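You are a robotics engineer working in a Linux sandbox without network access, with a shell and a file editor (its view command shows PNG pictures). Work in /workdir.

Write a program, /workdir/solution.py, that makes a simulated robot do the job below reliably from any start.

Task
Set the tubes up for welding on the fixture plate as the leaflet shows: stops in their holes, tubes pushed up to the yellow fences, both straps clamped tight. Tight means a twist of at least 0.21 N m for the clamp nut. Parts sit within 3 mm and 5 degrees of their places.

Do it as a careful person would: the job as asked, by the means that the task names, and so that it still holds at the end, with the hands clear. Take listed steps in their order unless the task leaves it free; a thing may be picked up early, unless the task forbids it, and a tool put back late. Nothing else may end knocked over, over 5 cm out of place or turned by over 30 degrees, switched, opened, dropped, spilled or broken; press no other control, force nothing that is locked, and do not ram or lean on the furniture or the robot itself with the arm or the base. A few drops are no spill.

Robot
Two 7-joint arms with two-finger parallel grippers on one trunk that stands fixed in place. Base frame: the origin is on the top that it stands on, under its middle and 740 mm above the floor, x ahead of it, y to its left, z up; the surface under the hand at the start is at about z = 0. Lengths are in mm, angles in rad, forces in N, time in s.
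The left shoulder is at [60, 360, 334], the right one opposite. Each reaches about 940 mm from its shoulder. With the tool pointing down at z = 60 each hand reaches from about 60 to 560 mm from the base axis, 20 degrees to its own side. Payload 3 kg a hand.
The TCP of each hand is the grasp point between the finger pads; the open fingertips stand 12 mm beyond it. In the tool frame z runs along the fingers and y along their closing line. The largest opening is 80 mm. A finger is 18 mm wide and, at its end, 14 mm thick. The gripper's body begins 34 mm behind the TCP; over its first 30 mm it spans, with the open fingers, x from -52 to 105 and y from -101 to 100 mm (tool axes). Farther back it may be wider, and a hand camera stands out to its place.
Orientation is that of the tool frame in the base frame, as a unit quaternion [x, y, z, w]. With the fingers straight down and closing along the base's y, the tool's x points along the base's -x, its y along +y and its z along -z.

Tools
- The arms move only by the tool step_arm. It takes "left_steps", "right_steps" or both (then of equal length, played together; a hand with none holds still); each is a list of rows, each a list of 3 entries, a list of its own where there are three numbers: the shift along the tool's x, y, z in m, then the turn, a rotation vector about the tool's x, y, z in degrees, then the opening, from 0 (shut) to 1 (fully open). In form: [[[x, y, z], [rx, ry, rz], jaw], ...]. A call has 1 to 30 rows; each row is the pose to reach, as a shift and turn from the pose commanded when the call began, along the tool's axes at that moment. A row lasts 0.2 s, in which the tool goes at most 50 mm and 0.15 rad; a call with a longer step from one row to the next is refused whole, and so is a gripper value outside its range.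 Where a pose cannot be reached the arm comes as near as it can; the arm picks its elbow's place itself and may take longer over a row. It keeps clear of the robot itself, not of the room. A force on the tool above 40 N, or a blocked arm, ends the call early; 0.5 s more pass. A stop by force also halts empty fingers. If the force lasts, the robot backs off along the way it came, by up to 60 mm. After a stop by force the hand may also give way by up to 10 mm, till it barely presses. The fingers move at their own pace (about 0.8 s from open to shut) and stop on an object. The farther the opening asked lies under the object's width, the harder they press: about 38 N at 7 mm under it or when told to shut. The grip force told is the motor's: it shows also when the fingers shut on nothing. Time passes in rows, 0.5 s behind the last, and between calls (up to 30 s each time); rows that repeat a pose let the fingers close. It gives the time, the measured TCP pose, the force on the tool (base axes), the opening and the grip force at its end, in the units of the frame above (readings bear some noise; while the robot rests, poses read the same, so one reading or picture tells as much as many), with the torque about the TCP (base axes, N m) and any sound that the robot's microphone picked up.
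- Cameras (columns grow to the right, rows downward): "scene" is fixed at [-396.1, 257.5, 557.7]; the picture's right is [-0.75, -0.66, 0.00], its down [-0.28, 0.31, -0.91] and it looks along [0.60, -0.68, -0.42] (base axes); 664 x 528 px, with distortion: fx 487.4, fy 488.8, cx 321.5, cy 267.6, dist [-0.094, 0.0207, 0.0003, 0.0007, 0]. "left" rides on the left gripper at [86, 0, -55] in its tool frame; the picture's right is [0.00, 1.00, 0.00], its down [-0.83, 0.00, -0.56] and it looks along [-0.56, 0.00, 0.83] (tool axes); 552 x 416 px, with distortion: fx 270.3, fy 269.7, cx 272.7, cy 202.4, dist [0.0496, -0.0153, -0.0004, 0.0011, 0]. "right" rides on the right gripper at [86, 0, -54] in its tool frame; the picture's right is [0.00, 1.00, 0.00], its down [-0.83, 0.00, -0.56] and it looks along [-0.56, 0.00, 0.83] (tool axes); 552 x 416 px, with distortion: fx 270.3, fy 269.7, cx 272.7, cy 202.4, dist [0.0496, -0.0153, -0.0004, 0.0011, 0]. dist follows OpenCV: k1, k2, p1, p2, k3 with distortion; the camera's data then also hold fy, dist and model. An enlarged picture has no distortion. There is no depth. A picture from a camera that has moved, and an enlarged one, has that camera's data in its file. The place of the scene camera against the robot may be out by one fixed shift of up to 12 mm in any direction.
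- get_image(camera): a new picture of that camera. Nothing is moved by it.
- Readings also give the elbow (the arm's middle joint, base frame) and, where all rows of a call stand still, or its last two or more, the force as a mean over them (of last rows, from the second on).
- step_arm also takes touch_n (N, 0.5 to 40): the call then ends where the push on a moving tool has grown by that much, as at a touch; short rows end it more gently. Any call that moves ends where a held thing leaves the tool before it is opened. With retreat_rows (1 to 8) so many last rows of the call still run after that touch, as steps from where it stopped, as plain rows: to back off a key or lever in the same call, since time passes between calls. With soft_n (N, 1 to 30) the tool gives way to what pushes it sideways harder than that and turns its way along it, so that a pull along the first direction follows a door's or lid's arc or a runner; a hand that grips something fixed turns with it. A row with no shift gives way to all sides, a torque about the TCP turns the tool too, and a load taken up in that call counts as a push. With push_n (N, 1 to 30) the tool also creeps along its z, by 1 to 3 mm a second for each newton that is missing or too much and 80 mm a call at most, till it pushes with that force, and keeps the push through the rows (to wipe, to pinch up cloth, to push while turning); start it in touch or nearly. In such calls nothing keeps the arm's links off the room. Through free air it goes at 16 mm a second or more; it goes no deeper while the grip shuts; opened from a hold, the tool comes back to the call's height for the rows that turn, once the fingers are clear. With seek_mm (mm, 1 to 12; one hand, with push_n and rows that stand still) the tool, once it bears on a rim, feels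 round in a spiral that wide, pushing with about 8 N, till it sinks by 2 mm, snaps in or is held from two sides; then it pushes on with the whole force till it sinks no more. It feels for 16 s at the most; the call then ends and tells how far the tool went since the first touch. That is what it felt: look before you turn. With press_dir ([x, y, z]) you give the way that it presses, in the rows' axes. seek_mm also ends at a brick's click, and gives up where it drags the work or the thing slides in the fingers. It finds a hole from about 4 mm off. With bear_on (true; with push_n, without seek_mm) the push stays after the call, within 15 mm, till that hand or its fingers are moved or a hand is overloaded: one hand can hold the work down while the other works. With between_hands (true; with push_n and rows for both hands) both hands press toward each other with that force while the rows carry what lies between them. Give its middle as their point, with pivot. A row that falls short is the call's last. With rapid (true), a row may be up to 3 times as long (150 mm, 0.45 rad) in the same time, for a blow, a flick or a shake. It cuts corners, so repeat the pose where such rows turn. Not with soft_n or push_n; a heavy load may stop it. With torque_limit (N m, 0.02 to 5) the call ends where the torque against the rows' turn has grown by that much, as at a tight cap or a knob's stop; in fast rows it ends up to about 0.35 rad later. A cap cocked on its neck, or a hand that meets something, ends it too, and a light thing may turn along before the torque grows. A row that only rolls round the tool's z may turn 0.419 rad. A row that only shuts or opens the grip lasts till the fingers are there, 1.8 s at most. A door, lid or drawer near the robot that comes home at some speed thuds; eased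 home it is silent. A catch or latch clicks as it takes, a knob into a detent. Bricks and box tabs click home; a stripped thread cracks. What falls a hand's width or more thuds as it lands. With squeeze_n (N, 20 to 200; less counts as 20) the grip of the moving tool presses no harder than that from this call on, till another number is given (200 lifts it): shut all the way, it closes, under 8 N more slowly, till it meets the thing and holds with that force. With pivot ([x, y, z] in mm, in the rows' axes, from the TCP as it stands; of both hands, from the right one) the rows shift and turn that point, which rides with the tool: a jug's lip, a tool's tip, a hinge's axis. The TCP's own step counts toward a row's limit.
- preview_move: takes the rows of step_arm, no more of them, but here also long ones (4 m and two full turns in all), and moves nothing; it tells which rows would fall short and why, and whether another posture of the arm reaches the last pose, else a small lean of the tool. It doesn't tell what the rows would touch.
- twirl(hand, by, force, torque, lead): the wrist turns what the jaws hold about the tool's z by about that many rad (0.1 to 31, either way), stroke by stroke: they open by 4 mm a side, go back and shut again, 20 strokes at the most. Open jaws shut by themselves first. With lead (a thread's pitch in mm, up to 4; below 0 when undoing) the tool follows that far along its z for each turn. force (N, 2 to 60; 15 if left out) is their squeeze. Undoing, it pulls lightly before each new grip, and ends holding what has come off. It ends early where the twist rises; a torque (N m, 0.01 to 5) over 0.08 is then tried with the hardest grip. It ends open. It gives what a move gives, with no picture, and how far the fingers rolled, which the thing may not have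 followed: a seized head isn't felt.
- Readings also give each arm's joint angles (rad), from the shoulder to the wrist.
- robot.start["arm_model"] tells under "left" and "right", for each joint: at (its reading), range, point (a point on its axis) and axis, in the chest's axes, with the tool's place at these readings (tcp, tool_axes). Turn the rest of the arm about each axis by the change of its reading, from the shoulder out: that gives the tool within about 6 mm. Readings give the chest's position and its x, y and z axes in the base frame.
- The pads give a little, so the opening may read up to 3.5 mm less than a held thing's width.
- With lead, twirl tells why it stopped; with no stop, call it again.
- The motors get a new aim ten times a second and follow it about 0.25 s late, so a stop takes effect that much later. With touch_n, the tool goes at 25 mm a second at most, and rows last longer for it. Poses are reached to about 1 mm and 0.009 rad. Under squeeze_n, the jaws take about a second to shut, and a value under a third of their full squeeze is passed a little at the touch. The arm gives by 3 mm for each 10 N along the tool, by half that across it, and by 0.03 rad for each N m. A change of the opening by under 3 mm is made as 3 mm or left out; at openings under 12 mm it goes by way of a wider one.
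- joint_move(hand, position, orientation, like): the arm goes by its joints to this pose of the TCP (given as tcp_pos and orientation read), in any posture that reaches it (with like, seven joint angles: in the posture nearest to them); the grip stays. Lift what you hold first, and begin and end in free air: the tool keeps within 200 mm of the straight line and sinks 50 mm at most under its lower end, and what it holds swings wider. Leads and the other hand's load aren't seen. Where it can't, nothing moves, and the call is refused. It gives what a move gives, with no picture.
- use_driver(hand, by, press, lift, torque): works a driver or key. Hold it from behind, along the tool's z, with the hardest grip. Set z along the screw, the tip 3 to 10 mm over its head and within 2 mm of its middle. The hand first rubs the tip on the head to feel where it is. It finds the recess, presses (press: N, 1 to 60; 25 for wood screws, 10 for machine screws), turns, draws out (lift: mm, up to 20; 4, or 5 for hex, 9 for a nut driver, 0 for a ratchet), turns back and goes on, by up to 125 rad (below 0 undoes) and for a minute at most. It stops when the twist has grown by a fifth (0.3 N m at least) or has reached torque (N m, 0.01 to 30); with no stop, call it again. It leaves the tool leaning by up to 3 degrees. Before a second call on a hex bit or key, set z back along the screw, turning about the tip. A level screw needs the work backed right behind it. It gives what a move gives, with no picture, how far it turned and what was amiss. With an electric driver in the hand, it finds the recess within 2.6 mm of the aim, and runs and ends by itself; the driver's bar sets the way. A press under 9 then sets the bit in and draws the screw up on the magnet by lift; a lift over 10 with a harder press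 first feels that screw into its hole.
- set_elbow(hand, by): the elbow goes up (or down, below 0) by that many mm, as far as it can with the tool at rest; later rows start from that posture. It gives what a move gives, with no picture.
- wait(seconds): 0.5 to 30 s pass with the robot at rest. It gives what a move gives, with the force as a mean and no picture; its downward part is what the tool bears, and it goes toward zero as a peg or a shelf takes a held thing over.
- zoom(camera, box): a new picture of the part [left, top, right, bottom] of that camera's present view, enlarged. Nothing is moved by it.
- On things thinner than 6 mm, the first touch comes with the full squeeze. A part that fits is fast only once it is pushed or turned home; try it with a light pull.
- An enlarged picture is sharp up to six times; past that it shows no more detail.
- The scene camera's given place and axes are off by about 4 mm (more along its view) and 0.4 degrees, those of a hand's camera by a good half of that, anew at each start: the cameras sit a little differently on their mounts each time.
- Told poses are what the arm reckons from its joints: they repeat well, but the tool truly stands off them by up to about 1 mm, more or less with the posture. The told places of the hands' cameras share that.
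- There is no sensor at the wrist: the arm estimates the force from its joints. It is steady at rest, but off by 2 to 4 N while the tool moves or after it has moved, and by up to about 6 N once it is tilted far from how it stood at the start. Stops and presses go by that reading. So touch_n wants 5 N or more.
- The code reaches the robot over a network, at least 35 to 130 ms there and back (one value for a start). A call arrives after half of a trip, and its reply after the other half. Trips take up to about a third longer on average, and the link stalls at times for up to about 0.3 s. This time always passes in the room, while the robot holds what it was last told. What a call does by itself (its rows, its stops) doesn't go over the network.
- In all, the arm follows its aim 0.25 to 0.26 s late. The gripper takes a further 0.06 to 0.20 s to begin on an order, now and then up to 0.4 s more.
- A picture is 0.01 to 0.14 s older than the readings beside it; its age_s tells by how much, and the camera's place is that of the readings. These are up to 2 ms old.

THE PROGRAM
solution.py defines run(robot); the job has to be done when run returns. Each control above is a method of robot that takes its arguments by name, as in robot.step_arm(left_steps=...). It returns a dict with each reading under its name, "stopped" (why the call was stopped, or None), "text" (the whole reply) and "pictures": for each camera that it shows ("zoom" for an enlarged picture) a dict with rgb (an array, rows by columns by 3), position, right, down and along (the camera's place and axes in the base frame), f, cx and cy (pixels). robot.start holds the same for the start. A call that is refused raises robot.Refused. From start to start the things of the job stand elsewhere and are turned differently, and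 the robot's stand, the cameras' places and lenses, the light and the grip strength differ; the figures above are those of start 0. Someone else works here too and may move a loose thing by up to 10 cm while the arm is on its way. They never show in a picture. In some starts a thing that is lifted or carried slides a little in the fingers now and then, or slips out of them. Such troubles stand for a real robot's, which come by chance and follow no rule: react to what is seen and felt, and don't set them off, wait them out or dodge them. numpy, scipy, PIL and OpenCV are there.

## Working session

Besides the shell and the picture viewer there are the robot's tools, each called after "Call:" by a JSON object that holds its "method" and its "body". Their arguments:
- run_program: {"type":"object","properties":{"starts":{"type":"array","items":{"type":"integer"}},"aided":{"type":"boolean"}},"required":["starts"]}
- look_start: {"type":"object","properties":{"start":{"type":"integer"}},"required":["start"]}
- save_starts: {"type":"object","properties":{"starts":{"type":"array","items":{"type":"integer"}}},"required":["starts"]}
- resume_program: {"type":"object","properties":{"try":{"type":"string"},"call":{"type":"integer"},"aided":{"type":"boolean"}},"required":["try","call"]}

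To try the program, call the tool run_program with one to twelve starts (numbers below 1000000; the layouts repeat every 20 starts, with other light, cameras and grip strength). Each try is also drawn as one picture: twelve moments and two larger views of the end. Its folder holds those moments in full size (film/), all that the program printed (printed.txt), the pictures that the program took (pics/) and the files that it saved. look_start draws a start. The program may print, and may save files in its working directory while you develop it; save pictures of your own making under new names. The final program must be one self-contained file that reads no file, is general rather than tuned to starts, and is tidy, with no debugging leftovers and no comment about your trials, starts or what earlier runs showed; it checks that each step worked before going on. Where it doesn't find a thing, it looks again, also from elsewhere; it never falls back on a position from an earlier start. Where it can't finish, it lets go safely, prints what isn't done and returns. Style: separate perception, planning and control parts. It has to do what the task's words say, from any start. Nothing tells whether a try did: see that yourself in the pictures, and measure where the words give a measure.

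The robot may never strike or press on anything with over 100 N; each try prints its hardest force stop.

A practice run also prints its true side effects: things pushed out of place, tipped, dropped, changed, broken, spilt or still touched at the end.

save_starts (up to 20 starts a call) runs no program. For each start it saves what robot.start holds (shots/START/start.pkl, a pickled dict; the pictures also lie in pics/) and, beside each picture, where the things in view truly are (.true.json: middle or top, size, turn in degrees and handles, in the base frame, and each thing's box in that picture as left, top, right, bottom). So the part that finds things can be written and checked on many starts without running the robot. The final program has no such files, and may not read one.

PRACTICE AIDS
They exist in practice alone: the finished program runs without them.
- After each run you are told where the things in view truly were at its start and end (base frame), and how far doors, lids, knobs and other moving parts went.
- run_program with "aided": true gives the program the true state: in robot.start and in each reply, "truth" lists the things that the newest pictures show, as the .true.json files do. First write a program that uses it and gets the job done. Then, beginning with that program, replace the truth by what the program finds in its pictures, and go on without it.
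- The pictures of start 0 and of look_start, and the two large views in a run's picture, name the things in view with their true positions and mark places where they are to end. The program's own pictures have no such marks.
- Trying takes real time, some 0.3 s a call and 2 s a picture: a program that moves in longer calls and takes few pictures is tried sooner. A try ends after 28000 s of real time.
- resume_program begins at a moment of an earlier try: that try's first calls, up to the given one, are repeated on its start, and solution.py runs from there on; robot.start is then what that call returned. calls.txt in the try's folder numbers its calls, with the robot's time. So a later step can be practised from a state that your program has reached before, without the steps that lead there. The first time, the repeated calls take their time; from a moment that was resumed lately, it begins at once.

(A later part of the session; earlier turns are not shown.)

```bash
cd /workdir && cat src/35_survey.py src/40_arm_model.py
```

```text
# ======================================================================================
# Perception: the plate, the bench and the parts on it
# ======================================================================================

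HOLE_RADIUS = 8.0
BLOCK_HOLES = np.array([(x, y, 0.0) for x in (-25, 25) for y in (-50, 0, 50)])
CELL = 2.0
MAP_X, MAP_Y = np.arange(-100, 900, CELL), np.arange(-1200, 400, CELL)
TALLEST = 280.0          # that a thing on the bench is taken to be
WORK_WIDTH = 500.0       # of the job's share of the bench, left of the plate
WALL_GAP = 4.0           # behind the bench's edge
ON_A_LEVEL = (20, 20, 1e-3, 1e-4, 1e-4, 0.3)


def dark_spots(view):
    """Where the picture has holes, at the level of the plate."""
    grey = view.rgb.mean(2)
    dark = (grey < 0.6 * cv2.medianBlur(grey.astype(np.uint8), 31)) & (view.open > 0)
    _, _, stats, centres = cv2.connectedComponentsWithStats(dark.astype(np.uint8))
    places = on_level(view.camera, view.rays(centres), PLATE_HEIGHT)
    width, height, area = (stats[:, 2:] * view.pixel_size(places)[:, None] ** np.array([1, 1, 2])).T
    return places[(area > 80) & (area < 480) & (np.maximum(width, height) < 30)]


def match_holes(spots, pattern, least):
    """The pose at which most holes of a pattern lie on spots, or None."""
    best, most = None, least - 1
    apart = np.linalg.norm(spots[:, None] - spots[None], axis=-1)
    for i, j in zip(*np.nonzero(np.abs(apart - HOLE_PITCH) < 4)):
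        turn = rot_z(np.arctan2(*(spots[j] - spots[i])[1::-1]))
        turned = pattern @ turn.T
        holes = spots[i] - turned[:, None] + turned[None]
        gaps = np.linalg.norm(holes[:, :, None] - spots, axis=-1)
        counts = (gaps.min(2) < 8).sum(1)
        if counts.max() > most:
            most, gaps = counts.max(), gaps[counts.argmax()]
            near = gaps.min(1) < 8
            best = rigid_fit(pattern[near], spots[gaps.argmin(1)[near]])
    return best


def rigid_fit(model, measured):
    """The level pose that brings model points closest to measured ones."""
    a, b = model - model.mean(0), measured - measured.mean(0)
    turn = rot_z(np.arctan2(np.cross(a, b)[:, 2].sum(), (a * b)[:, :2].sum()))
    return Pose(measured.mean(0) - turn @ model.mean(0), turn)


def find_plate(views):
    for view in views:
        plate = match_holes(dark_spots(view), HOLES, 19)
        if plate is not None:
            return plate
    return None


def find_block(views, plate):
    for view in views:
        spots = dark_spots(view)
        middle = match_holes(spots[fixture_solids(plate)[0].distance(spots) > 15], BLOCK_HOLES, 6)
        if middle is not None:
            return block_solid(Pose(middle.p * (1, 1, 0), middle.R))
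    return None


def measure_holes(view, plate, solids, reach):
    """The plate's holes that the view shows clearly: their places on it and in the room."""
    known, measured = [], []
    for hole in HOLES:
        frame = plate @ Pose(hole)
        if not view.sees(frame(circle(8) * (HOLE_RADIUS + 2) + UP), solids).all():
            continue
        for search in (reach, reach / 2, 1.0):
            edges = bore_edges(frame, view.eye, HOLE_RADIUS, 24)
            gaps, found = find_edges(view, edges, None, search)
            radial = unit(edges.points - frame.p)
            rows = np.c_[edges.across[:, :2], (edges.across * radial).sum(1)]
            answer = np.linalg.lstsq(rows[found], gaps[found], rcond=None)[0]
            frame = frame.shifted((*answer[:2], 0))
        scatter = np.std(rows @ answer - gaps) / view.pixel_size(frame.p)
        if found.sum() > 21 and abs(answer[2]) < 1.5 and scatter < 0.45:
            known.append(hole)
            measured.append(frame.p)
    return np.reshape(known, (-1, 3)), np.reshape(measured, (-1, 3))


def calibrate(views, plate):
    """Fits the camera's mount and the plate's pose to the holes seen from several sides."""

    def placed(x):
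        return plate.shifted(x[6:9]) @ Pose(R=rot_z(x[9]))

    def errors(x):
        out = [x[:3] / 2.5, x[3:6] / 0.005, x[8:9] / 0.5]
        for view, known, rays in sights:
            gaps = on_level(view.told.nudged(x[:6]), rays, placed(x).p[2]) - placed(x)(known)
            gaps = gaps[:, :2] / (0.15 + view.eye[2] / 1500)
            out += [gaps.mean(0), (gaps - gaps.mean(0)).ravel()]
        return np.concatenate(out)

    x = np.zeros(10)
    for reach in (5.0, 5.0, 3.0):
        sights = []
        for view in views:
            known, measured = measure_holes(view, placed(x), fixture_solids(placed(x)), reach)
            if len(known) >= 4:
                sights.append((view, known, view.rays(view.project(measured))))
        if len(sights) < 3:
            raise Trouble("the plate's holes are not seen clearly")
        x = least_squares(errors, x, x_scale=[1, 1, 1, .005, .005, .005, 1, 1, 1, .005]).x
        for view in views:
            view.camera = view.told.nudged(x[:6])
    return x[:6], placed(x)


def map_points(z):
    return np.stack(np.broadcast_arrays(MAP_X[:, None], MAP_Y[None], float(z)), -1)


def disc(diameter):
    return cv2.getStructuringElement(cv2.MORPH_ELLIPSE, (int(diameter) | 1,) * 2)


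def bare_wood(view):
    """Where the picture shows wood, without the specks that the leaflet's prints give."""
    return cv2.morphologyEx(view.colours["wood"], cv2.MORPH_OPEN, disc(7)) * view.open


def wood_map(views):
    """Where any view shows the bench top, and where any view reaches."""
    points = map_points(0)
    return np.max([view.sample(points, bare_wood(view), view.open) for view in views], 0) > 0.5


def colour_map(views, masks, colour, z):
    """How far the views agree that the level z has the colour; one half where none tells."""
    points, total, weight = map_points(z), 0.5e-4, 1e-4
    for view, mask in zip(views, masks):
        value, free = view.sample(points, view.colours[colour], mask)
        share = free * (0.1 + unit(view.eye - points)[..., 2] ** 4)
        total, weight = total + share * value, weight + share
    return (total / weight).astype(np.float32)


def footprint(solids, z, margin):
    """The map of where the solids come within the margin at the level z."""
    points, covered = map_points(z), np.zeros((len(MAP_X), len(MAP_Y)), bool)
    for solid in solids:
        low, high = solid.bounds()
        near = np.ix_((MAP_X > low[0] - margin) & (MAP_X < high[0] + margin),
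                      (MAP_Y > low[1] - margin) & (MAP_Y < high[1] + margin))
        covered[near] |= solid.distance(points[near]) < margin
    return covered


def blobs(mask, thinnest):
    """The patches of a map that are at least that thick, each as its points."""
    count, labels = cv2.connectedComponents(
        cv2.morphologyEx(mask.astype(np.uint8), cv2.MORPH_OPEN, disc(thinnest / CELL)))
    points = map_points(0)
    return [points[labels == k] for k in range(1, count)]


def find_bench(views):
    """The limits in x and y of the bench top that has been seen."""
    top = np.vstack([b for b in blobs(wood_map(views)[0], 14) if len(b) > 2500])
    limits = np.array([np.sort(top[:, k])[[60, -60]] for k in (0, 1)])
    for axis, side, outward in ((0, 1, 1), (1, 0, -1)):
        line = np.zeros((200, 3))
        line[:, axis], line[:, 1 - axis] = limits[axis, side], np.linspace(*limits[1 - axis], 200)
        limits[axis, side] += outward * wood_edge(views, line, outward * np.eye(3)[axis])
    return limits


def wood_edge(views, line, outward):
    """How far outward of a line the wood ends; nothing where no view shows its end."""
    steps, ends = np.arange(-12, 12, 0.5) + 0.25, []
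    for view in views:
        wood, free = view.sample(line[:, None] + steps[:, None] * outward,
                                 view.colours["wood"], view.open)
        clean = (free.min(1) > 0.99) & (wood[:, :8].min(1) > 0.9) & (wood[:, -8:].max(1) < 0.1)
        clean &= unit(view.eye - line)[:, 2] > 0.8
        ends += list(wood[clean].sum(1) / 2 - 12)
    return np.median(ends) if len(ends) > 10 else -WALL_GAP


def wall_solids(bench):
    back, right = bench[0][1] + WALL_GAP, bench[1][0] - WALL_GAP
    return [block((-2000, 2000), (right - 500, right), (0, 2000)),
            block((back, back + 500), (-2000, 2000), (0, 2000))]


def on_bench(bench, margin):
    (near, back), (right, left) = bench
    return np.outer((MAP_X > near + margin) & (MAP_X < back - margin),
                    (MAP_Y > right + margin) & (MAP_Y < left - margin))


def find_leaflets(views, bench, known):
    """Leaflets hide wide patches of the bench, with a straight front edge of bright paper."""
    wood, reached = wood_map(views)
    hidden = reached & ~wood & on_bench(bench, 6) & ~footprint(known, 5, 8)
    solids = []
    for patch in blobs(hidden, 70):
        ys = np.unique(patch[:, 1])
        front = np.array([patch[patch[:, 1] == y, 0].min() for y in ys]) - CELL / 2
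        straight = np.abs(front - np.median(front)) < 25
        for tolerance in (8, 3, 3):
            if straight.sum() >= 25:
                line = np.polyfit(ys[straight], front[straight], 1)
                straight = np.abs(np.polyval(line, ys) - front) < tolerance
        if straight.sum() >= 25:
            foot = Pose((line[1], 0, 0), rot_z(-np.arctan(line[0])))
            local = foot.inverse()(patch)
            across = local[local[:, 0] < 50, 1]
            foot, width = foot @ Pose((0, (across.min() + across.max()) / 2, 0)), np.ptp(across) + 4
            if looks_like_paper(views, foot, width):
                solids += leaflet_solids(foot, width)
    return solids


def looks_like_paper(views, foot, width):
    sheet = foot @ Pose(R=rot_y(LEAFLET_LEAN))
    points = sheet(box_surface((0, 0), (-width / 2, width / 2), (5, 100), 8))[None]
    bright = []
    for view in views:
        rgb, neutral, free = view.sample(points, view.rgb, view.colours["steel"], view.open)
        level = np.median(view.rgb[view.colours["wood"] > 0.9])
        bright += list(((rgb.mean(-1) > level) & (neutral > 0.5))[free > 0.99])
    return len(bright) > 0 and np.mean(bright) > 0.3


def find_clutter(views, bench, known):
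    """Boxes round whatever else stands on the bench, as high as its outlines allow."""
    solids, woods = [], [bare_wood(view) for view in views]

    def filled(points):
        strange, wood = np.moveaxis([view.sample(points, layer, wood) for view, layer, wood
                                     in zip(views, unexplained, woods)], 1, 0) > 0.5
        return (strange.sum(0) >= 2) & ~wood.any(0)

    for z in (10, 40, 115):
        unexplained = [(1 - v.colours["wood"]) * v.clear_of(known + solids) for v in views]
        free = on_bench(bench, 6) & ~footprint(known, 3, 10)
        for patch in blobs(filled(map_points(z)) & free, 16):
            centre, size, degrees = cv2.minAreaRect(patch[:, :2].astype(np.float32))
            top = z + 4
            while top < TALLEST and filled(patch[None, ::3][:, :30000] + top * UP).mean() > 0.8:
                top += 4
            solids.append(Solid(Pose((*centre, top / 2), rot_z(np.radians(degrees))),
                                (size[0] / 2 + 5, size[1] / 2 + 5, top / 2)))
    return solids


def rounded(values, radius):
    kernel = disc(2 * radius / CELL).astype(np.float32)
    return cv2.filter2D(values, -1, kernel / kernel.sum())


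def likeness(values, kind):
    """For each cell, how well a part of the kind would explain the map there, and its yaw."""
    length, width = kind.size[:2]
    if kind.is_round:
        inside, around = rounded(values, width / 2 - 2), rounded(values, width / 2 + 10)
        return 1.2 * inside - 0.5 * around, np.zeros(values.shape)
    best, yaws = np.zeros(values.shape, np.float32), np.zeros(values.shape)
    reach = int(length / 2 + 16) // int(CELL)
    grid = CELL * np.stack(np.mgrid[-reach:reach + 1, -reach:reach + 1], -1)
    for yaw in np.arange(0, np.pi, 12 / length):
        along, across = np.moveaxis(np.abs(grid @ rot_z(yaw)[:2, :2]) - kind.half[:2], -1, 0)
        zones = [(along < -2) & (across < -2), (along < 0) & (abs(across - 6) < 3),
                 (across < -2) & (abs(along - 7) < 4)]
        kernel = sum(weight * zone / zone.sum() for weight, zone in zip((1, -0.5, -0.5), zones))
        score = cv2.filter2D(values, -1, kernel.astype(np.float32))
        yaws[score > best], best = yaw, np.maximum(score, best)
    return best, yaws


def guesses(values, kind, floor):
    """Poses at which the map suggests a part, the likeliest first."""
    score, yaws = likeness(values, kind)
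    peaks = np.argwhere((score > 0.6) & (score >= cv2.dilate(score, disc(9))))
    return [Pose((MAP_X[i], MAP_Y[j], floor + resting_height(kind)), rot_z(yaws[i, j]))
            for i, j in sorted(peaks, key=lambda cell: -score[tuple(cell)])[:40]]


def overlap(a, b):
    """Whether two parts would take up the same room."""
    return any(solid.distance(other.pose(np.outer(np.linspace(-0.8, 0.8, 25), (x, 0, 0)))).min()
               < 0.3 * z for one, other in ((a, b), (b, a)) for solid in one.solids
               for x, _, z in [other.kind.half])


def settle(part, views, solids, reach=6.0):
    """Fits a part that rests on a level; a stop may stand or lie."""
    near = sorted(views, key=lambda v: -unit(v.eye - part.pose.p)[2] - 2 * v.sees(
        part.pose.p[None] + 30 * UP, solids)[0])[:3]
    fits = [fit_part(part, near, solids, ON_A_LEVEL, reach)]
    if part.kind is STOP and fits[0].match < 0.85:
        floor = part.pose.p[2] - (resting_height(STOP) if part.is_upright else STOP.half[0])
        x, y, _ = fits[0].part.pose.p
        poses = [Pose((x, y, floor + resting_height(STOP)))] + [
            Pose((x, y, floor + STOP.half[0]), lying_axes(heading))
            for heading in np.arange(8) * np.pi / 4]
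        fits += [fit_part(Part(STOP, pose), near, solids, ON_A_LEVEL, 8.0) for pose in poses]
    return max(fits, key=lambda fit: fit.match + 0.08 * fit.part.is_upright)


def find_parts(views, scene):
    """The loose parts that the views show, on the bench or on the plate."""
    found, seated = [], [part for part in scene.parts if part.seat is not None]
    fixed = scene.furniture + ROBOT_BASES + [s for part in seated for s in part.solids]
    plate_top = footprint(fixture_solids(scene.plate)[:1], 10, 0.1)
    for on_plate in (False, True):
        floor = scene.floor + on_plate * PLATE_HEIGHT
        masks = [view.clear_of(fixed, floor) for view in views]
        for kind in KINDS:
            if on_plate and kind.colour == "steel":
                continue
            z = floor + (20 if kind is STOP else kind.size[2] - 1)
            values = colour_map(views, masks, kind.colour, z)
            values *= on_bench(scene.bench, -2) & (plate_top == on_plate)
            values *= MAP_Y < scene.plate.p[1] + WORK_WIDTH
            values *= ~footprint(fixed + [s for p in found for s in p.solids], floor + 8, 1)
            for pose in guesses(values, kind, floor):
                if not any(overlap(Part(kind, pose), other) for other in found + seated):
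                    others = fixed + [s for part in found for s in part.solids]
                    fit = settle(Part(kind, pose), views, others)
                    if fit.match > 0.65 and fit.seen > 0.4:
                        found.append(fit.part)
    return found


def plate_shift(view, scene):
    """By how much the plate's holes lie off their known places, as this posture has it."""
    known, measured = measure_holes(view, scene.plate, scene.solids(), 2.0)
    return np.median(measured - scene.plate(known), 0) if len(known) >= 2 else np.zeros(3)


def fit_held(part, views):
    """Fits a part between the jaws: it can slide along the pads and turn about their line.

    One picture tells its distance poorly, so unless it has clearly slid, the part is taken
    to sit as it was gripped, or a little lower.
    """
    closing = views[0].tool.R[:, 1]
    across = unit(np.cross(closing, UP))
    axes = np.c_[across, closing, np.cross(across, closing)]
    firm, slid = (fit_part(part, views, [], freedom, 6.0, axes) for freedom in
                  ((0.6, 0.5, 1.2, 0.008, 0.01, 0.008), (4, 0.5, 4, 0.008, 0.1, 0.008)))
    gap = firm.part.pose.twist_to(slid.part.pose)
    has_slid = np.linalg.norm(gap[:3]) > 4 or np.linalg.norm(gap[3:]) > 0.04
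    return slid if has_slid or slid.match > firm.match + 0.2 else firm


def find_bare_bench(views, scene):
    """Points on a grid round which the bench top, or a loose part that lay on it, was seen."""
    lain_on = footprint([s for part in scene.loose() for s in part.solids], 8, 10)
    top = (wood_map(views)[0] | lain_on) & (MAP_Y < scene.plate.p[1] + WORK_WIDTH - 150)
    top = cv2.erode(top.astype(np.uint8), disc(60 / CELL)) > 0
    return map_points(0)[::12, ::12][top[::12, ::12]]

# ======================================================================================
# Planning: the right arm's kinematics and shape
# ======================================================================================

SHOULDER = np.array([60.0, -360.0, 334.0])
UPPER_ARM = np.array([82.5, 0.0, 316.0])
FOREARM = np.array([-82.5, 0.0, 384.0])
WRIST_TO_TCP = np.array([-88.0, 0.0, 207.0])
JOINT_LOW = np.array([-2.862, -1.727, -2.862, 0.105, -2.862, -0.575, -3.647])
JOINT_HIGH = np.array([2.862, 1.727, 2.862, 3.036, 2.862, 3.124, 2.076])
ROLL_SAMPLES = np.arange(JOINT_LOW[6] + 0.06, JOINT_HIGH[6] - 0.05, 0.1)
FULL_OPENING = 80.0
FINGER_REACH = 12.0      # of the fingertips beyond the TCP
FINGER_THICKNESS = 14.0
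FINGER_HALF_WIDTH = 9.0
SELF_MARGIN = 22.0       # that the controller keeps between the arm's own links

CAMERA_PLACE = np.array([86.0, 0.0, -54.5])
CAMERA_ALONG = np.array([-0.56, 0.0, 0.83])
CAMERA_CUBE = Pose((92.0, 0.0, -64.0), rot_y(-0.593))(
    box_surface((-12, 12), (-13, 13), (-12, 12), 12))
PALM_POINTS = np.vstack([
    box_surface((-20, 20), (-102, 102), (-42, -34), 8),
    box_surface((-25, 25), (-102, 102), (-72, -56), 17),
    box_surface((-31, 31), (-104, 102), (-115, -90), 26),
    box_surface((-52, -30), (-20, 20), (-85, -48), 11),
    box_surface((-38, 38), (-100, -45), (-150, -115), 38),
    CAMERA_CUBE, np.linspace((30, 0, -92), (80, 0, -68), 5)])
WRIST_BALLS = beads((0, 0, -150), (0, 0, -255), 46, 4)
FOREARM_BALLS = np.vstack([
    beads((0, 50, 0), (0, -5, 0), 50, 2), beads((0, 95, 0), (0, 85, -120), 42, 3),
    beads((0, 60, -170), (0, 0, -260), 50, 3)])
ELBOW_BALLS = beads((0, -60, 0), (0, 60, 0), 62, 3)
COARSE_HAND_BALLS = np.vstack([
    beads((0, -84, -54), (0, 84, -54), 25, 8), beads((0, -74, -95), (0, 74, -95), 35, 5),
    [(92, 0, -64, 20), (55, 0, -82, 12), (-41, 0, -66, 24), (0, -70, -132, 40)]])
ROBOT_FOOT = post(62, -352, 102, (-50, 160))
LEFT_HAND_REST = np.array([360.0, 430.0, 420.0])
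ROBOT_SOLIDS = [ROBOT_FOOT, block((-130, 50), (-475, -245), (-50, 110)),
                post(0, 0, 60, (-50, 1500)), block((-65, 65), (-125, 125), (-50, 125)),
                post(60, 360, 150, (-50, 900)), block((0, 480), (280, 600), (390, 1000))]


def finger_points(opening):
    """Points on both fingers; they flare out behind the pads."""
    inner = opening / 2
    finger = np.vstack([
        box_surface((-9, 9), (inner, inner + FINGER_THICKNESS), (-6, FINGER_REACH), 5),
        box_surface((-10, 10), (inner + 14, inner + 20), (-14, -13), 7),
        box_surface((-11, 11), (inner + 15, inner + 26), (-32, -22), 8)])
    return np.vstack([finger, finger * (1, -1, 1)])


@lru_cache(64)
def hand_balls(opening, fine):
    """The hand's shape in the tool frame, closely or roughly."""
    if fine:
        return as_balls(np.vstack([finger_points(opening), PALM_POINTS]))
    y = opening / 2
    fingers = [(0, s * (y + dy), z, 13) for s in (1, -1) for dy, z in ((7, 2), (17, -22))]
    return np.vstack([fingers, COARSE_HAND_BALLS])


class Postures:
    """Forward kinematics of a stack of joint vectors."""

    def __init__(self, joints):
        q = self.q = np.atleast_2d(joints)
        self.R1 = rot_z(q[:, 0])
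        self.R2 = self.R1 @ rot_y(q[:, 1])
        self.R3 = self.R2 @ rot_z(q[:, 2])
        r4 = self.R3 @ rot_y(q[:, 3])
        self.R5 = r4 @ rot_z(q[:, 4])
        r6 = self.R5 @ rot_y(q[:, 5])
        self.R = r6 @ rot_z(q[:, 6])
        self.elbow = SHOULDER + self.R3 @ UPPER_ARM
        self.wrist = self.elbow + r4 @ FOREARM
        self.p = self.wrist + r6 @ WRIST_TO_TCP

    def tool(self, index=0):
        return Pose(self.p[index], self.R[index])

    def on_tool(self, balls):
        return carried(balls, self.p, self.R)

    def link_balls(self):
        return np.concatenate([self.on_tool(WRIST_BALLS),
                               carried(FOREARM_BALLS, self.wrist, self.R5),
                               carried(ELBOW_BALLS, self.elbow, self.R3)], 1)

    def joint_room(self):
        return np.minimum(self.q - JOINT_LOW, JOINT_HIGH - self.q).min(1)

    def self_room(self, balls):
        """How far the balls stay outside the controller's margin round the shoulder."""
        hub, n = 72 * self.R1[:, :, 1], len(self.q)
        neck = np.tile(SHOULDER - 134 * UP, (n, 1))
        upper = SHOULDER + 150 * self.R2[:, :, 2]
        links = [(neck - 100 * UP, neck), (neck, SHOULDER - hub), (SHOULDER - hub, SHOULDER + hub),
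                 (SHOULDER + hub, upper), (upper, SHOULDER + 220 * self.R2[:, :, 2])]
        room = np.full(n, np.inf)
        for a, b in links:
            along, offset = (b - a)[:, None], balls[..., :3] - a[:, None]
            t = np.clip((offset * along).sum(-1) / (along * along).sum(-1), 0, 1)
            gap = np.linalg.norm(offset - t[..., None] * along, axis=-1) - balls[..., 3]
            room = np.minimum(room, gap.min(1))
        return room - 58 - SELF_MARGIN


def carried(balls, positions, rotations):
    """Balls given in a moving frame, placed at each of a stack of poses."""
    out = np.empty((len(positions), len(balls), 4))
    out[..., :3] = balls[:, :3] @ rotations.transpose(0, 2, 1) + positions[:, None]
    out[..., 3] = balls[:, 3]
    return out


def inverse_kinematics(tool, rolls=ROLL_SAMPLES):
    """All joint vectors that reach a tool pose, for each given angle of the last joint."""
    r6 = tool.R @ rot_z(-rolls)
    wrist = tool.p - r6 @ WRIST_TO_TCP - SHOULDER
    upper, fore = np.linalg.norm(UPPER_ARM), np.linalg.norm(FOREARM)
    bend = ((wrist ** 2).sum(1) - upper ** 2 - fore ** 2) / (2 * upper * fore)
    straight = np.arctan2(UPPER_ARM[0], UPPER_ARM[2]) - np.arctan2(FOREARM[0], FOREARM[2])
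    q4 = np.arccos(np.clip(bend, -1, 1)) + straight
    in_link4 = rot_y(-q4) @ UPPER_ARM + FOREARM
    in_link6 = np.einsum("nji,nj->ni", r6, wrist)
    lean = in_link4[:, 2] / np.hypot(in_link6[:, 0], in_link6[:, 2])
    possible = (np.abs(bend) < 1) & (np.abs(lean) < 1)
    found = []
    for fold in (1, -1):
        q6 = np.arctan2(-in_link6[:, 0], in_link6[:, 2]) + fold * np.arccos(np.clip(lean, -1, 1))
        q6 = wrap(q6 - 1.3) + 1.3
        in_link5 = np.einsum("nij,nj->ni", rot_y(q6), in_link6) * np.sign(in_link4[:, :1])
        q5 = -np.arctan2(in_link5[:, 1], in_link5[:, 0])
        r3 = r6 @ rot_y(-q6) @ rot_z(-q5) @ rot_y(-q4)
        for s in (1, -1):
            q = np.c_[np.arctan2(s * r3[:, 1, 2], s * r3[:, 0, 2]),
                      s * np.arccos(np.clip(r3[:, 2, 2], -1, 1)),
                      np.arctan2(s * r3[:, 2, 1], -s * r3[:, 2, 0]), q4, q5, q6, rolls]
            found.append(q[possible & (q > JOINT_LOW).all(1) & (q < JOINT_HIGH).all(1)])
    return np.vstack(found)
```

```bash
cd /workdir && cat src/45_paths.py src/50_handling.py
```

```text
# ======================================================================================
# Planning: clearances, postures and paths
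# ======================================================================================

FAR = 80.0               # clearances beyond this do not matter
JOINT_WEIGHT = np.array([1.0, 1.0, 0.8, 1.0, 0.6, 0.6, 0.4])
SMOOTH_STEP = np.array([0.8, 0.3, 0.8, 0.3, 0.5, 0.4, 0.35])
NO_LOAD = np.zeros((0, 4))
TRAVEL_ROOM = 28.0
ANY_LOOSE_PART = block((-2000, 2000), (-2000, 2000), (-100, 25))


def clearances(balls, solids):
    """For each stack of balls, its least distance to each of the solids."""
    points, radius = balls[..., :3], balls[..., 3]
    low = (points - radius[..., None]).min(1) - FAR
    high = (points + radius[..., None]).max(1) + FAR
    room = np.full((len(balls), len(solids)), FAR)
    for k, solid in enumerate(solids):
        lower, upper = solid.bounds()
        near = ((high > lower) & (low < upper)).all(1)
        if near.any():
            room[near, k] = (solid.distance(points[near]) - radius[near]).min(1)
    return room


def clearance(balls, solids):
    return clearances(balls, solids).min(1, initial=FAR)


def hand_clearance(tools, opening, solids):
    """Least distance of the hand from the solids, at each tool pose."""
    balls = carried(hand_balls(opening, True), np.array([t.p for t in tools]),
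                    np.array([t.R for t in tools]))
    return clearance(balls, solids)


def posture_room(joints, solids):
    """A measure in mm of how freely the arm stands: joint limits, itself and the room."""
    arm = Postures(joints)
    links = arm.link_balls()
    moving = np.concatenate([links[:, :-len(ELBOW_BALLS)], arm.on_tool(COARSE_HAND_BALLS)], 1)
    return np.minimum.reduce([250 * (arm.joint_room() - 0.03), arm.self_room(moving),
                              clearance(links, solids) - 12])


def joint_distance(a, b):
    return np.linalg.norm((a - b) * JOINT_WEIGHT, axis=-1)


def awkwardness(joints):
    """Grows as the elbow leaves its place above the shoulder and as the base turns back."""
    elbow = Postures(joints).elbow - SHOULDER
    return 0.01 * (327 - elbow[:, 2]) + np.maximum(np.abs(joints[:, [0, 2]]) - 1.5, 0).sum(1)


def postures_along(tools, solids):
    """Postures at the first pose from which the arm can pass smoothly through the rest.

    Returns them with the least room that is left on the way.
    """
    joints, room = None, None
    for tool in reversed(tools):
        here = inverse_kinematics(tool)
        if not len(here):
            return here, np.zeros(0)
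        free = posture_room(here, solids)
        if joints is not None:
            follows = (np.abs(here[:, None] - joints[None]) < SMOOTH_STEP).all(-1)
            free = np.minimum(free, np.where(follows, room[None], -1.0).max(1))
        joints, room = here[free > 0], free[free > 0]
        if not len(joints):
            break
    return joints, room


class PathFinder:
    """Finds joint-space paths through free air for the arm and what it holds."""

    def __init__(self, solids, opening, load=NO_LOAD):
        self.solids = [s for s in solids if s not in ROBOT_SOLIDS] + [ANY_LOOSE_PART]
        self.shape = np.vstack([hand_balls(opening, False), load])
        self.rng = np.random.default_rng(0)

    def room(self, arm):
        hand, links = arm.on_tool(self.shape), arm.link_balls()
        everything = np.concatenate([hand, links], 1)
        own = np.minimum(arm.self_room(everything[:, :-len(ELBOW_BALLS)]),
                         clearance(everything, ROBOT_SOLIDS))
        return clearances(everything, self.solids), own

    def is_clear(self, a, b, ends):
        """Whether a leg keeps its distance; near the path's ends it may be as close as they are."""
        count = int(np.abs(b - a).max() / 0.04) + 2
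        arm = Postures(np.linspace(a, b, count))
        if arm.R[:, 2, 2].max() > -0.2 or arm.p[:, 2].max() > 560:
            return False
        room, own = self.room(arm)
        wanted, wanted_own = TRAVEL_ROOM, 3.0
        for joints, end_room, end_own in ends:
            away = joint_distance(arm.q, joints)
            wanted = np.minimum(wanted, end_room - 2 - np.abs(end_room) / 4 + 30 * away[:, None])
            wanted_own = np.minimum(wanted_own, end_own - 1 + 10 * away)
        return bool((room >= wanted).all() and (own >= wanted_own).all())

    def via_points(self, start, goal, count, spread):
        """Postures round the direct way, with the tool lifted and drawn away from the foot."""
        found = []
        for _ in range(count):
            t = self.rng.choice([0.0, 1.0, *self.rng.uniform(0, 1, 3)])
            joints = start + t * (goal - start) + self.rng.normal(0, 0.2 * spread, 7)
            tool = Postures(joints).tool()
            outward = unit((tool.p - SHOULDER) * (1, 1, 0))
            tool.p += outward * self.rng.uniform(-60, 110) * spread
            tool.p[2] = max(tool.p[2], 90) + self.rng.uniform(0, 130) * spread
            options = inverse_kinematics(tool, joints[6] + np.linspace(-0.6, 0.6, 7))
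            if len(options):
                found.append(options[joint_distance(options, joints).argmin()])
        if not found:
            return []
        room, own = self.room(Postures(np.array(found)))
        return [q for q, a, b in zip(found, room.min(1), own) if a > TRAVEL_ROOM and b > 3]

    def find(self, start, goal):
        """The shortest clear chain of legs over a growing set of via points, or None."""
        ends = [(q, *(v[0] for v in self.room(Postures(q)))) for q in (start, goal)]
        nodes, checked = [start, goal], {}
        for count, spread in ((0, 0), (30, 0.6), (60, 1.0), (120, 1.5), (200, 2.0)):
            nodes += self.via_points(start, goal, count, spread)
            stack = np.array(nodes)
            cost = joint_distance(stack[:, None], stack[None]) + 0.25
            for (i, j), clear in checked.items():
                if not clear:
                    cost[i, j] = cost[j, i] = 0
            for _ in range(150):
                _, before = dijkstra(cost, indices=0, return_predecessors=True)
                if before[1] < 0:
                    break
                chain = [1]
                while chain[0] != 0:
                    chain.insert(0, before[chain[0]])
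                for i, j in zip(chain, chain[1:]):
                    if (i, j) not in checked:
                        checked[i, j] = self.is_clear(nodes[i], nodes[j], ends)
                    if not checked[i, j]:
                        cost[i, j] = cost[j, i] = 0
                        break
                else:
                    return [q for i, j in zip(chain, chain[1:])
                            for q in split_leg(nodes[i], nodes[j])]
        return None


def split_leg(a, b):
    """Way points of a leg, so close that the tool strays little from the lines between them."""
    p = Postures(np.linspace(a, b, 9)).p
    line = unit(p[-1] - p[0] + 1e-6)
    stray = np.linalg.norm(np.cross(p - p[0], line), axis=1).max()
    if stray < 130 and p[:, 2].min() > min(p[0, 2], p[-1, 2]) - 30:
        return [b]
    return split_leg(a, (a + b) / 2) + split_leg((a + b) / 2, b)



# ======================================================================================
# Planning: grips, and the hand's ways to them
# ======================================================================================

PAD_MIDDLE = 3.0         # beyond the TCP
LEAST_ROOM = 1.2
EASY_ROOM = 6.0
DRAG_OPENING = 40.0
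STEEPEST = np.cos(np.radians(67))
PLAYS = (16.0, 10.0, 6.0)                        # by which the jaws may be wider than a part
EXITS = ((55, 0), (32, 30), (40, 0), (9, 48))    # first up, then back along the fingers


@dataclass
class Grip:
    tool: Pose               # in the part's frame
    cost: float


@dataclass
class Station:
    """A working pose of the tool, and the straight way to it from a hovering pose."""
    way: list
    opening: float
    postures: np.ndarray     # at the hovering pose
    costs: np.ndarray        # of each posture
    label: object = None

    @property
    def cost(self):
        return self.costs.min()

    @property
    def tool(self):
        return self.way[-1]

    def moved(self, motion):
        return [motion @ pose for pose in self.way]


@dataclass
class Transfer:
    part: Part
    grip: Grip
    pick: Station
    place: Station

    @property
    def cost(self):
        return self.grip.cost + self.pick.cost + self.place.cost


@dataclass
class Stroke:
    """A part is pushed or dragged; the way is hover, start, end and the way back up."""
    part: Part
    station: Station
    target: Pose


def pad_pose(point, yaw, pitch):
    """The tool pose that has the middle of the pads at the point."""
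    return Pose(point, tool_axes(yaw, pitch)) @ Pose((0, 0, -PAD_MIDDLE))


def lowest_tip(pitch):
    """How far the fingertips reach below the middle of the pads."""
    return 9 * (np.cos(pitch) + abs(np.sin(pitch)))


@lru_cache(None)
def grips_of(kind):
    """The ways to hold a part, the best first."""
    grips, top = [], kind.half[2]
    if kind is STOP:
        for degrees in (0, 15, -15, 28, -25, -32, 40, -38, 48, 53, 58, 62, 90, 70, 110, 135):
            for rise, cost in ((3, 0), (7, 0.8), (10, 2)) if degrees < 65 else ((0, 0),):
                lean = abs(degrees if degrees < 65 else degrees - 90)
                grips.append(Grip(pad_pose((0, 0, rise), 0, np.radians(degrees)), cost + lean / 25))
    elif kind is NUT:
        grips = [Grip(pad_pose((0, 0, 9 + gap - top), 0, 0), gap / 2 - 1) for gap in (2, 4)]
    else:
        depths = ((10, 0),) if kind is STRAP else ((17, 0), (12, 0.8), (8, 2))
        offsets = (0, 12, 24, 36) if kind is not LONG_TUBE else (0, 12, 24, 40)
        for (depth, cost), offset, degrees in itertools.product(
                depths, sorted({*offsets, *(-s for s in offsets)}), (0, 15, -15, 30)):
            pitch = np.radians(degrees)
            point = (offset, 0, top - depth + lowest_tip(pitch))
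            end_unseen = kind is SHORT_TUBE and offset + kind.half[0] > CAMERA_PLACE[0] - 6
            grips.append(Grip(pad_pose(point, 0, pitch),
                              cost + (offset / 20) ** 2 + abs(degrees) / 12 + end_unseen))
    part = Part(kind, Pose()).solids
    palm = as_balls(PALM_POINTS)
    return sorted((g for g in grips if clearance(carried(palm, g.tool.p[None], g.tool.R[None]),
                                                 part)[0] > 5), key=lambda g: g.cost)


def between(poses, spacing):
    """Poses along the straight lines through the given ones."""
    out = [poses[0]]
    for a, b in zip(poses, poses[1:]):
        twist = a.twist_to(b)
        count = int(np.linalg.norm(twist[:3]) / spacing) + 1
        out += [a.nudged(twist * (k + 1) / count) for k in range(count)]
    return out


def load_clearance(tools, load, solids):
    return clearance(carried(load, np.array([t.p for t in tools]),
                             np.array([t.R for t in tools])), solids)


def ways_to(tool, opening, solids, load, rise=0.0):
    """Free ways from a hovering pose to the tool pose; what is held comes down the last bit."""
    for up, back in EXITS:
        above = tool.shifted(max(up, rise) * UP)
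        way = [above @ Pose((0, 0, -back)), above, tool] if back else [above, tool]
        path = between(way, 7)
        room = hand_clearance(path, opening, solids)
        if room[0] < 10 or room.min() < LEAST_ROOM:
            continue
        if hand_clearance(path, opening, ROBOT_SOLIDS).min() < 0:
            continue
        if len(load):
            room = load_clearance(between(way[:-1], 7), load, solids + ROBOT_SOLIDS[1:])
            if room[0] < 4 or room.min() < 2:
                continue
        yield way


def posture_costs(joints, room):
    return 0.6 * awkwardness(joints) + 2.0 * (1 - np.minimum(room, 30) / 30) ** 2


class Planner:
    """Finds grips and ways for the jobs of the hand among the things of a scene."""

    def __init__(self, scene):
        self.scene = scene
        self.failed = []         # tool poses that did not work out

    def doubt(self, tool):
        return sum(4.0 for other in self.failed if np.linalg.norm(other.p - tool.p) < 12
                   and np.trace(other.R.T @ tool.R) > 2.9)

    def station(self, options, width, solids, load=NO_LOAD, rise=0.0, worst=np.inf):
        """The best of the options (tool pose, cost, label) for jaws round a part that wide."""
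        options = [o for o in options if -o[0].R[2, 2] > STEEPEST and abs(o[0].R[2, 1]) < 0.2]
        if options:
            outside = hand_clearance([o[0] for o in options], width + PLAYS[-1], ROBOT_SOLIDS)
            options = [o for o, room in zip(options, outside) if room >= 0]
        ranked = []
        for narrowness, play in enumerate(PLAYS):
            if not options:
                break
            tools = [o[0] for o in options]
            room = hand_clearance(tools, width + play, solids)
            beside = hand_clearance([t.shifted(4.5 * UP) for t in tools], width + play, solids)
            for (tool, cost, label), a, b in zip(options, room, beside):
                if a >= LEAST_ROOM:
                    cost += 0.4 * narrowness + 0.6 * max(EASY_ROOM - b, 0) + self.doubt(tool)
                    ranked.append((cost, tool, width + play, label))
            options = [o for o, b in zip(options, beside) if b < EASY_ROOM]
        best, tried = None, set()
        for cost, tool, opening, label in sorted(ranked, key=lambda r: r[0]):
            if cost >= (min(best.cost - 0.3, worst) if best else worst):
                break
            if id(tool) in tried or not len(postures_along([tool], solids)[0]):
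                tried.add(id(tool))
                continue
            for detour, way in enumerate(ways_to(tool, opening, solids, load, rise)):
                tried.add(id(tool))
                joints, room = postures_along(between(way, 30), solids + ROBOT_SOLIDS)
                if len(joints):
                    costs = cost + 0.2 * detour + posture_costs(joints, room)
                    if best is None or costs.min() < best.cost:
                        best = Station(way, opening, joints, costs, label)
                    break
        return best if best and best.cost < worst else None

    def picking(self, part, grip, worst=np.inf):
        load = Part(part.kind, grip.inverse()).balls
        options = [(part.pose @ turn @ grip, 0.0, None) for turn in part.kind.turns]
        return self.station(options, part.kind.width, self.scene.solids(part), load, worst=worst)

    def placing(self, part, grip, targets, worst=np.inf):
        """Targets are pairs of a pose for the part and its cost; the label is the pose taken."""
        load = Part(part.kind, grip.inverse()).balls
        options = [(target @ turn @ grip, cost, target @ turn)
                   for target, cost in targets for turn in part.kind.turns]
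        return self.station(options, part.kind.width, self.scene.solids(part), load, 30.0, worst)

    def transfer(self, parts, targets):
        """The best way to bring one of the parts to one of the targets in a single grip."""
        best = None
        for grip in grips_of(parts[0].kind) if parts else ():
            worst = best.cost - 0.3 - grip.cost if best else np.inf
            if worst <= 0:
                break
            picks = [(part, self.picking(part, grip.tool, worst)) for part in parts]
            picks = [(part, pick) for part, pick in picks if pick]
            if picks:
                part, pick = min(picks, key=lambda pair: pair[1].cost)
                place = self.placing(part, grip.tool, targets, worst - pick.cost)
                if place:
                    best = Transfer(part, grip, pick, place)
        return best

    def viewing(self, point, distance, yaws, pitches, solids):
        """The best station from which the camera looks at a point; early options are preferred."""
        best = None
        for (i, yaw), (j, pitch) in itertools.product(enumerate(yaws), enumerate(pitches)):
            cost = 0.7 * i + 0.5 * j
            if best and cost >= best.cost:
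                continue
            axes = tool_axes(np.radians(yaw), np.radians(pitch))
            look = axes @ CAMERA_ALONG
            tool = Pose(point - distance * look - axes @ CAMERA_PLACE, axes)
            if hand_clearance([tool], FULL_OPENING, solids + ROBOT_SOLIDS)[0] < 25:
                continue
            joints, room = postures_along([tool], solids + ROBOT_SOLIDS)
            costs = cost + posture_costs(joints, room)
            if len(joints) and (best is None or costs.min() < best.cost):
                best = Station([tool], FULL_OPENING, joints, costs)
        return best

    def stroking(self, part, target, options, opening):
        """The best of the options (tool pose at the start, cost) to move a part in a line."""
        motion = target.p - part.pose.p
        others = self.scene.solids(part)
        best = None
        for start, cost in sorted(options, key=lambda option: option[1]):
            if best and cost > best.cost - 0.3:
                break
            end = start.shifted(motion)
            for up, back in EXITS[:2]:
                lifted = [pose.shifted(up * UP) @ Pose((0, 0, -back)) for pose in (start, end)]
                way = [lifted[0], start.shifted(up * UP), start, end, end.shifted(up * UP), lifted[1]]
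                path = between(way, 7)
                room = hand_clearance(path, opening, others).min()
                if room < 2 or hand_clearance(path, opening, ROBOT_SOLIDS).min() < 0:
                    continue
                if hand_clearance([start.shifted(2 * UP)], opening, part.solids)[0] < 1.5:
                    continue
                joints, free = postures_along(between(way, 30), others + ROBOT_SOLIDS)
                costs = (cost + 0.6 * max(EASY_ROOM - room, 0) + self.doubt(start)
                         + posture_costs(joints, free))
                if len(joints) and (best is None or costs.min() < best.cost):
                    best = Station(way, opening, joints, costs)
                break
        return best and Stroke(part, best, target)

    def shoving(self, part, axis, travel, spots):
        """Shut fingers push a bar along its axis 0 or 1, at one of the spots along its face."""
        half, sign = part.kind.half, np.sign(travel)
        way, across = sign * part.pose.R[:, axis], part.pose.R[:, 1 - axis]
        heading, options = np.arctan2(way[1], way[0]), []
        tips = hand_balls(0.0, True)[:, :3]
        for quarter, degrees, height in itertools.product(range(4), (0, 15, -15, 30, -30, 45),
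                                                          (7, 14)):
            axes = tool_axes(heading + quarter * np.pi / 2, np.radians(degrees))
            points = tips @ axes.T
            lowest = points[:, 2].min()
            front = (points[points[:, 2] < lowest + 2 * half[2] - height] @ way).max()
            for (rank, spot), gap in itertools.product(enumerate(spots), (9, 4)):
                p = (part.pose.p + spot * across - (half[axis] + front + gap) * way
                     + (height - half[2] - lowest) * UP)
                cost = 0.3 * rank + abs(degrees) / 20 + (height > 7) * 0.4 + (gap < 9) * 1.0
                options.append((Pose(p, axes), cost, gap))
        strokes = [self.stroking(part, part.pose.shifted((abs(travel) + gap) * way),
                                 [o[:2] for o in options if o[2] == gap], 0.0) for gap in (9, 4)]
        best = min(filter(None, strokes), key=lambda stroke: stroke.station.cost, default=None)
        return best and replace(best, target=part.pose.shifted(abs(travel) * way))

    def is_easy_to_pick(self, part):
        solids, width = self.scene.solids(part), part.kind.width
        for grip in grips_of(part.kind)[:8]:
            tools = [part.pose @ turn @ grip.tool for turn in part.kind.turns]
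            beside = hand_clearance([t.shifted(4.5 * UP) for t in tools], width + PLAYS[1], solids)
            if beside.max() >= EASY_ROOM and self.picking(part, grip.tool, 4.0):
                return True
        return False

    def dragging(self, part):
        """The fingertips press on a bar's top and draw it to where it can be gripped."""
        others = self.scene.solids(part)[1:] + ROBOT_BASES
        least = min(clearance(part.balls[None], others)[0] - 0.5, 5.0)
        options = [(part.pose @ turn @ pad_pose((offset, 0, part.kind.half[2] + lowest_tip(pitch)),
                                                np.pi / 2, pitch), abs(pitch) * 3 + abs(offset) / 15)
                   for turn in part.kind.turns for offset in (0, 15)
                   for pitch in np.radians((0, 15, -15, 30, -30, 42))]
        for length, angle in itertools.product((20, 35, 50, 65, 80, 100, 120, 150),
                                               np.radians((90, 60, 120, 30, 150, 0, 180))):
            for side in (1, -1):
                shift = part.pose.R @ rot_z(side * angle)[:, 0] * length
                swept = part.balls + np.linspace(0, 1, 8)[1:, None, None] * np.r_[shift, 0]
                moved = Part(part.kind, part.pose.shifted(shift))
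                if (clearance(swept, others).min() >= least
                        and Planner(self.scene.without([part])).is_easy_to_pick(moved)):
                    stroke = self.stroking(part, moved.pose, options, DRAG_OPENING)
                    if stroke:
                        return stroke
        return None

    def free_places(self, part, count=6):
        """Poses on the bare bench at which a part can be set down, with their costs."""
        kind, solids = part.kind, self.scene.solids(part)[1:] + ROBOT_SOLIDS
        turns = [rot_z(0), ACROSS] if not kind.is_round else [np.eye(3)]
        lift = (self.scene.floor + resting_height(kind)) * UP
        poses = [Pose(p + lift, turn) for p in self.scene.bare for turn in turns]
        balls = np.array([Part(kind, pose).balls for pose in poses])
        room = clearance(balls, solids)
        headroom = clearance(np.array([[(*pose.p[:2], 160, 90)] for pose in poses]), solids)
        middle = self.scene.plate((-50, -110, 0))
        costs = (np.array([np.linalg.norm(pose.p - middle) for pose in poses]) / 200
                 + (FAR - room) / 15 + (FAR - headroom) / 40)
        chosen = []
        for k in np.argsort(costs):
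            if len(chosen) < count and room[k] > 25 and headroom[k] > 20 and all(
                    np.linalg.norm(poses[k].p - poses[j].p) > 45 for j in chosen):
                chosen.append(k)
        return [(poses[k], costs[k] - costs[chosen[0]]) for k in chosen]

    def resting_places(self, part):
        """Free places for a part; a stop is rather stood up than laid down."""
        places = self.free_places(part)
        if part.kind is STOP:
            lowered = (STOP.half[0] - resting_height(STOP)) * UP
            places += [(Pose(pose.p + lowered, lying_axes(heading)), cost + 6.0)
                       for pose, cost in places[:2] for heading in np.arange(4) * np.pi / 2]
        return places

    def freeing(self, part, depth=2):
        """The next thing to do for a part to get out into the open: a transfer or a stroke."""
        transfer = self.transfer([part], self.resting_places(part))
        if transfer or not depth:
            return transfer
        near = sorted((other for other in self.scene.loose() if other is not part),
                      key=lambda other: clearance(part.balls[None], other.solids)[0])[:3]
        for count in range(3):
            for removed in itertools.combinations(near, count):
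                trial = Planner(self.scene.without(removed))
                if removed and trial.is_easy_to_pick(part):
                    errand = True
                else:
                    errand = None if part.kind.is_round else trial.dragging(part)
                if errand and removed:
                    errand = next(filter(None, (self.freeing(other, depth - 1)
                                                for other in removed)), None)
                if errand:
                    return errand
        return None
```

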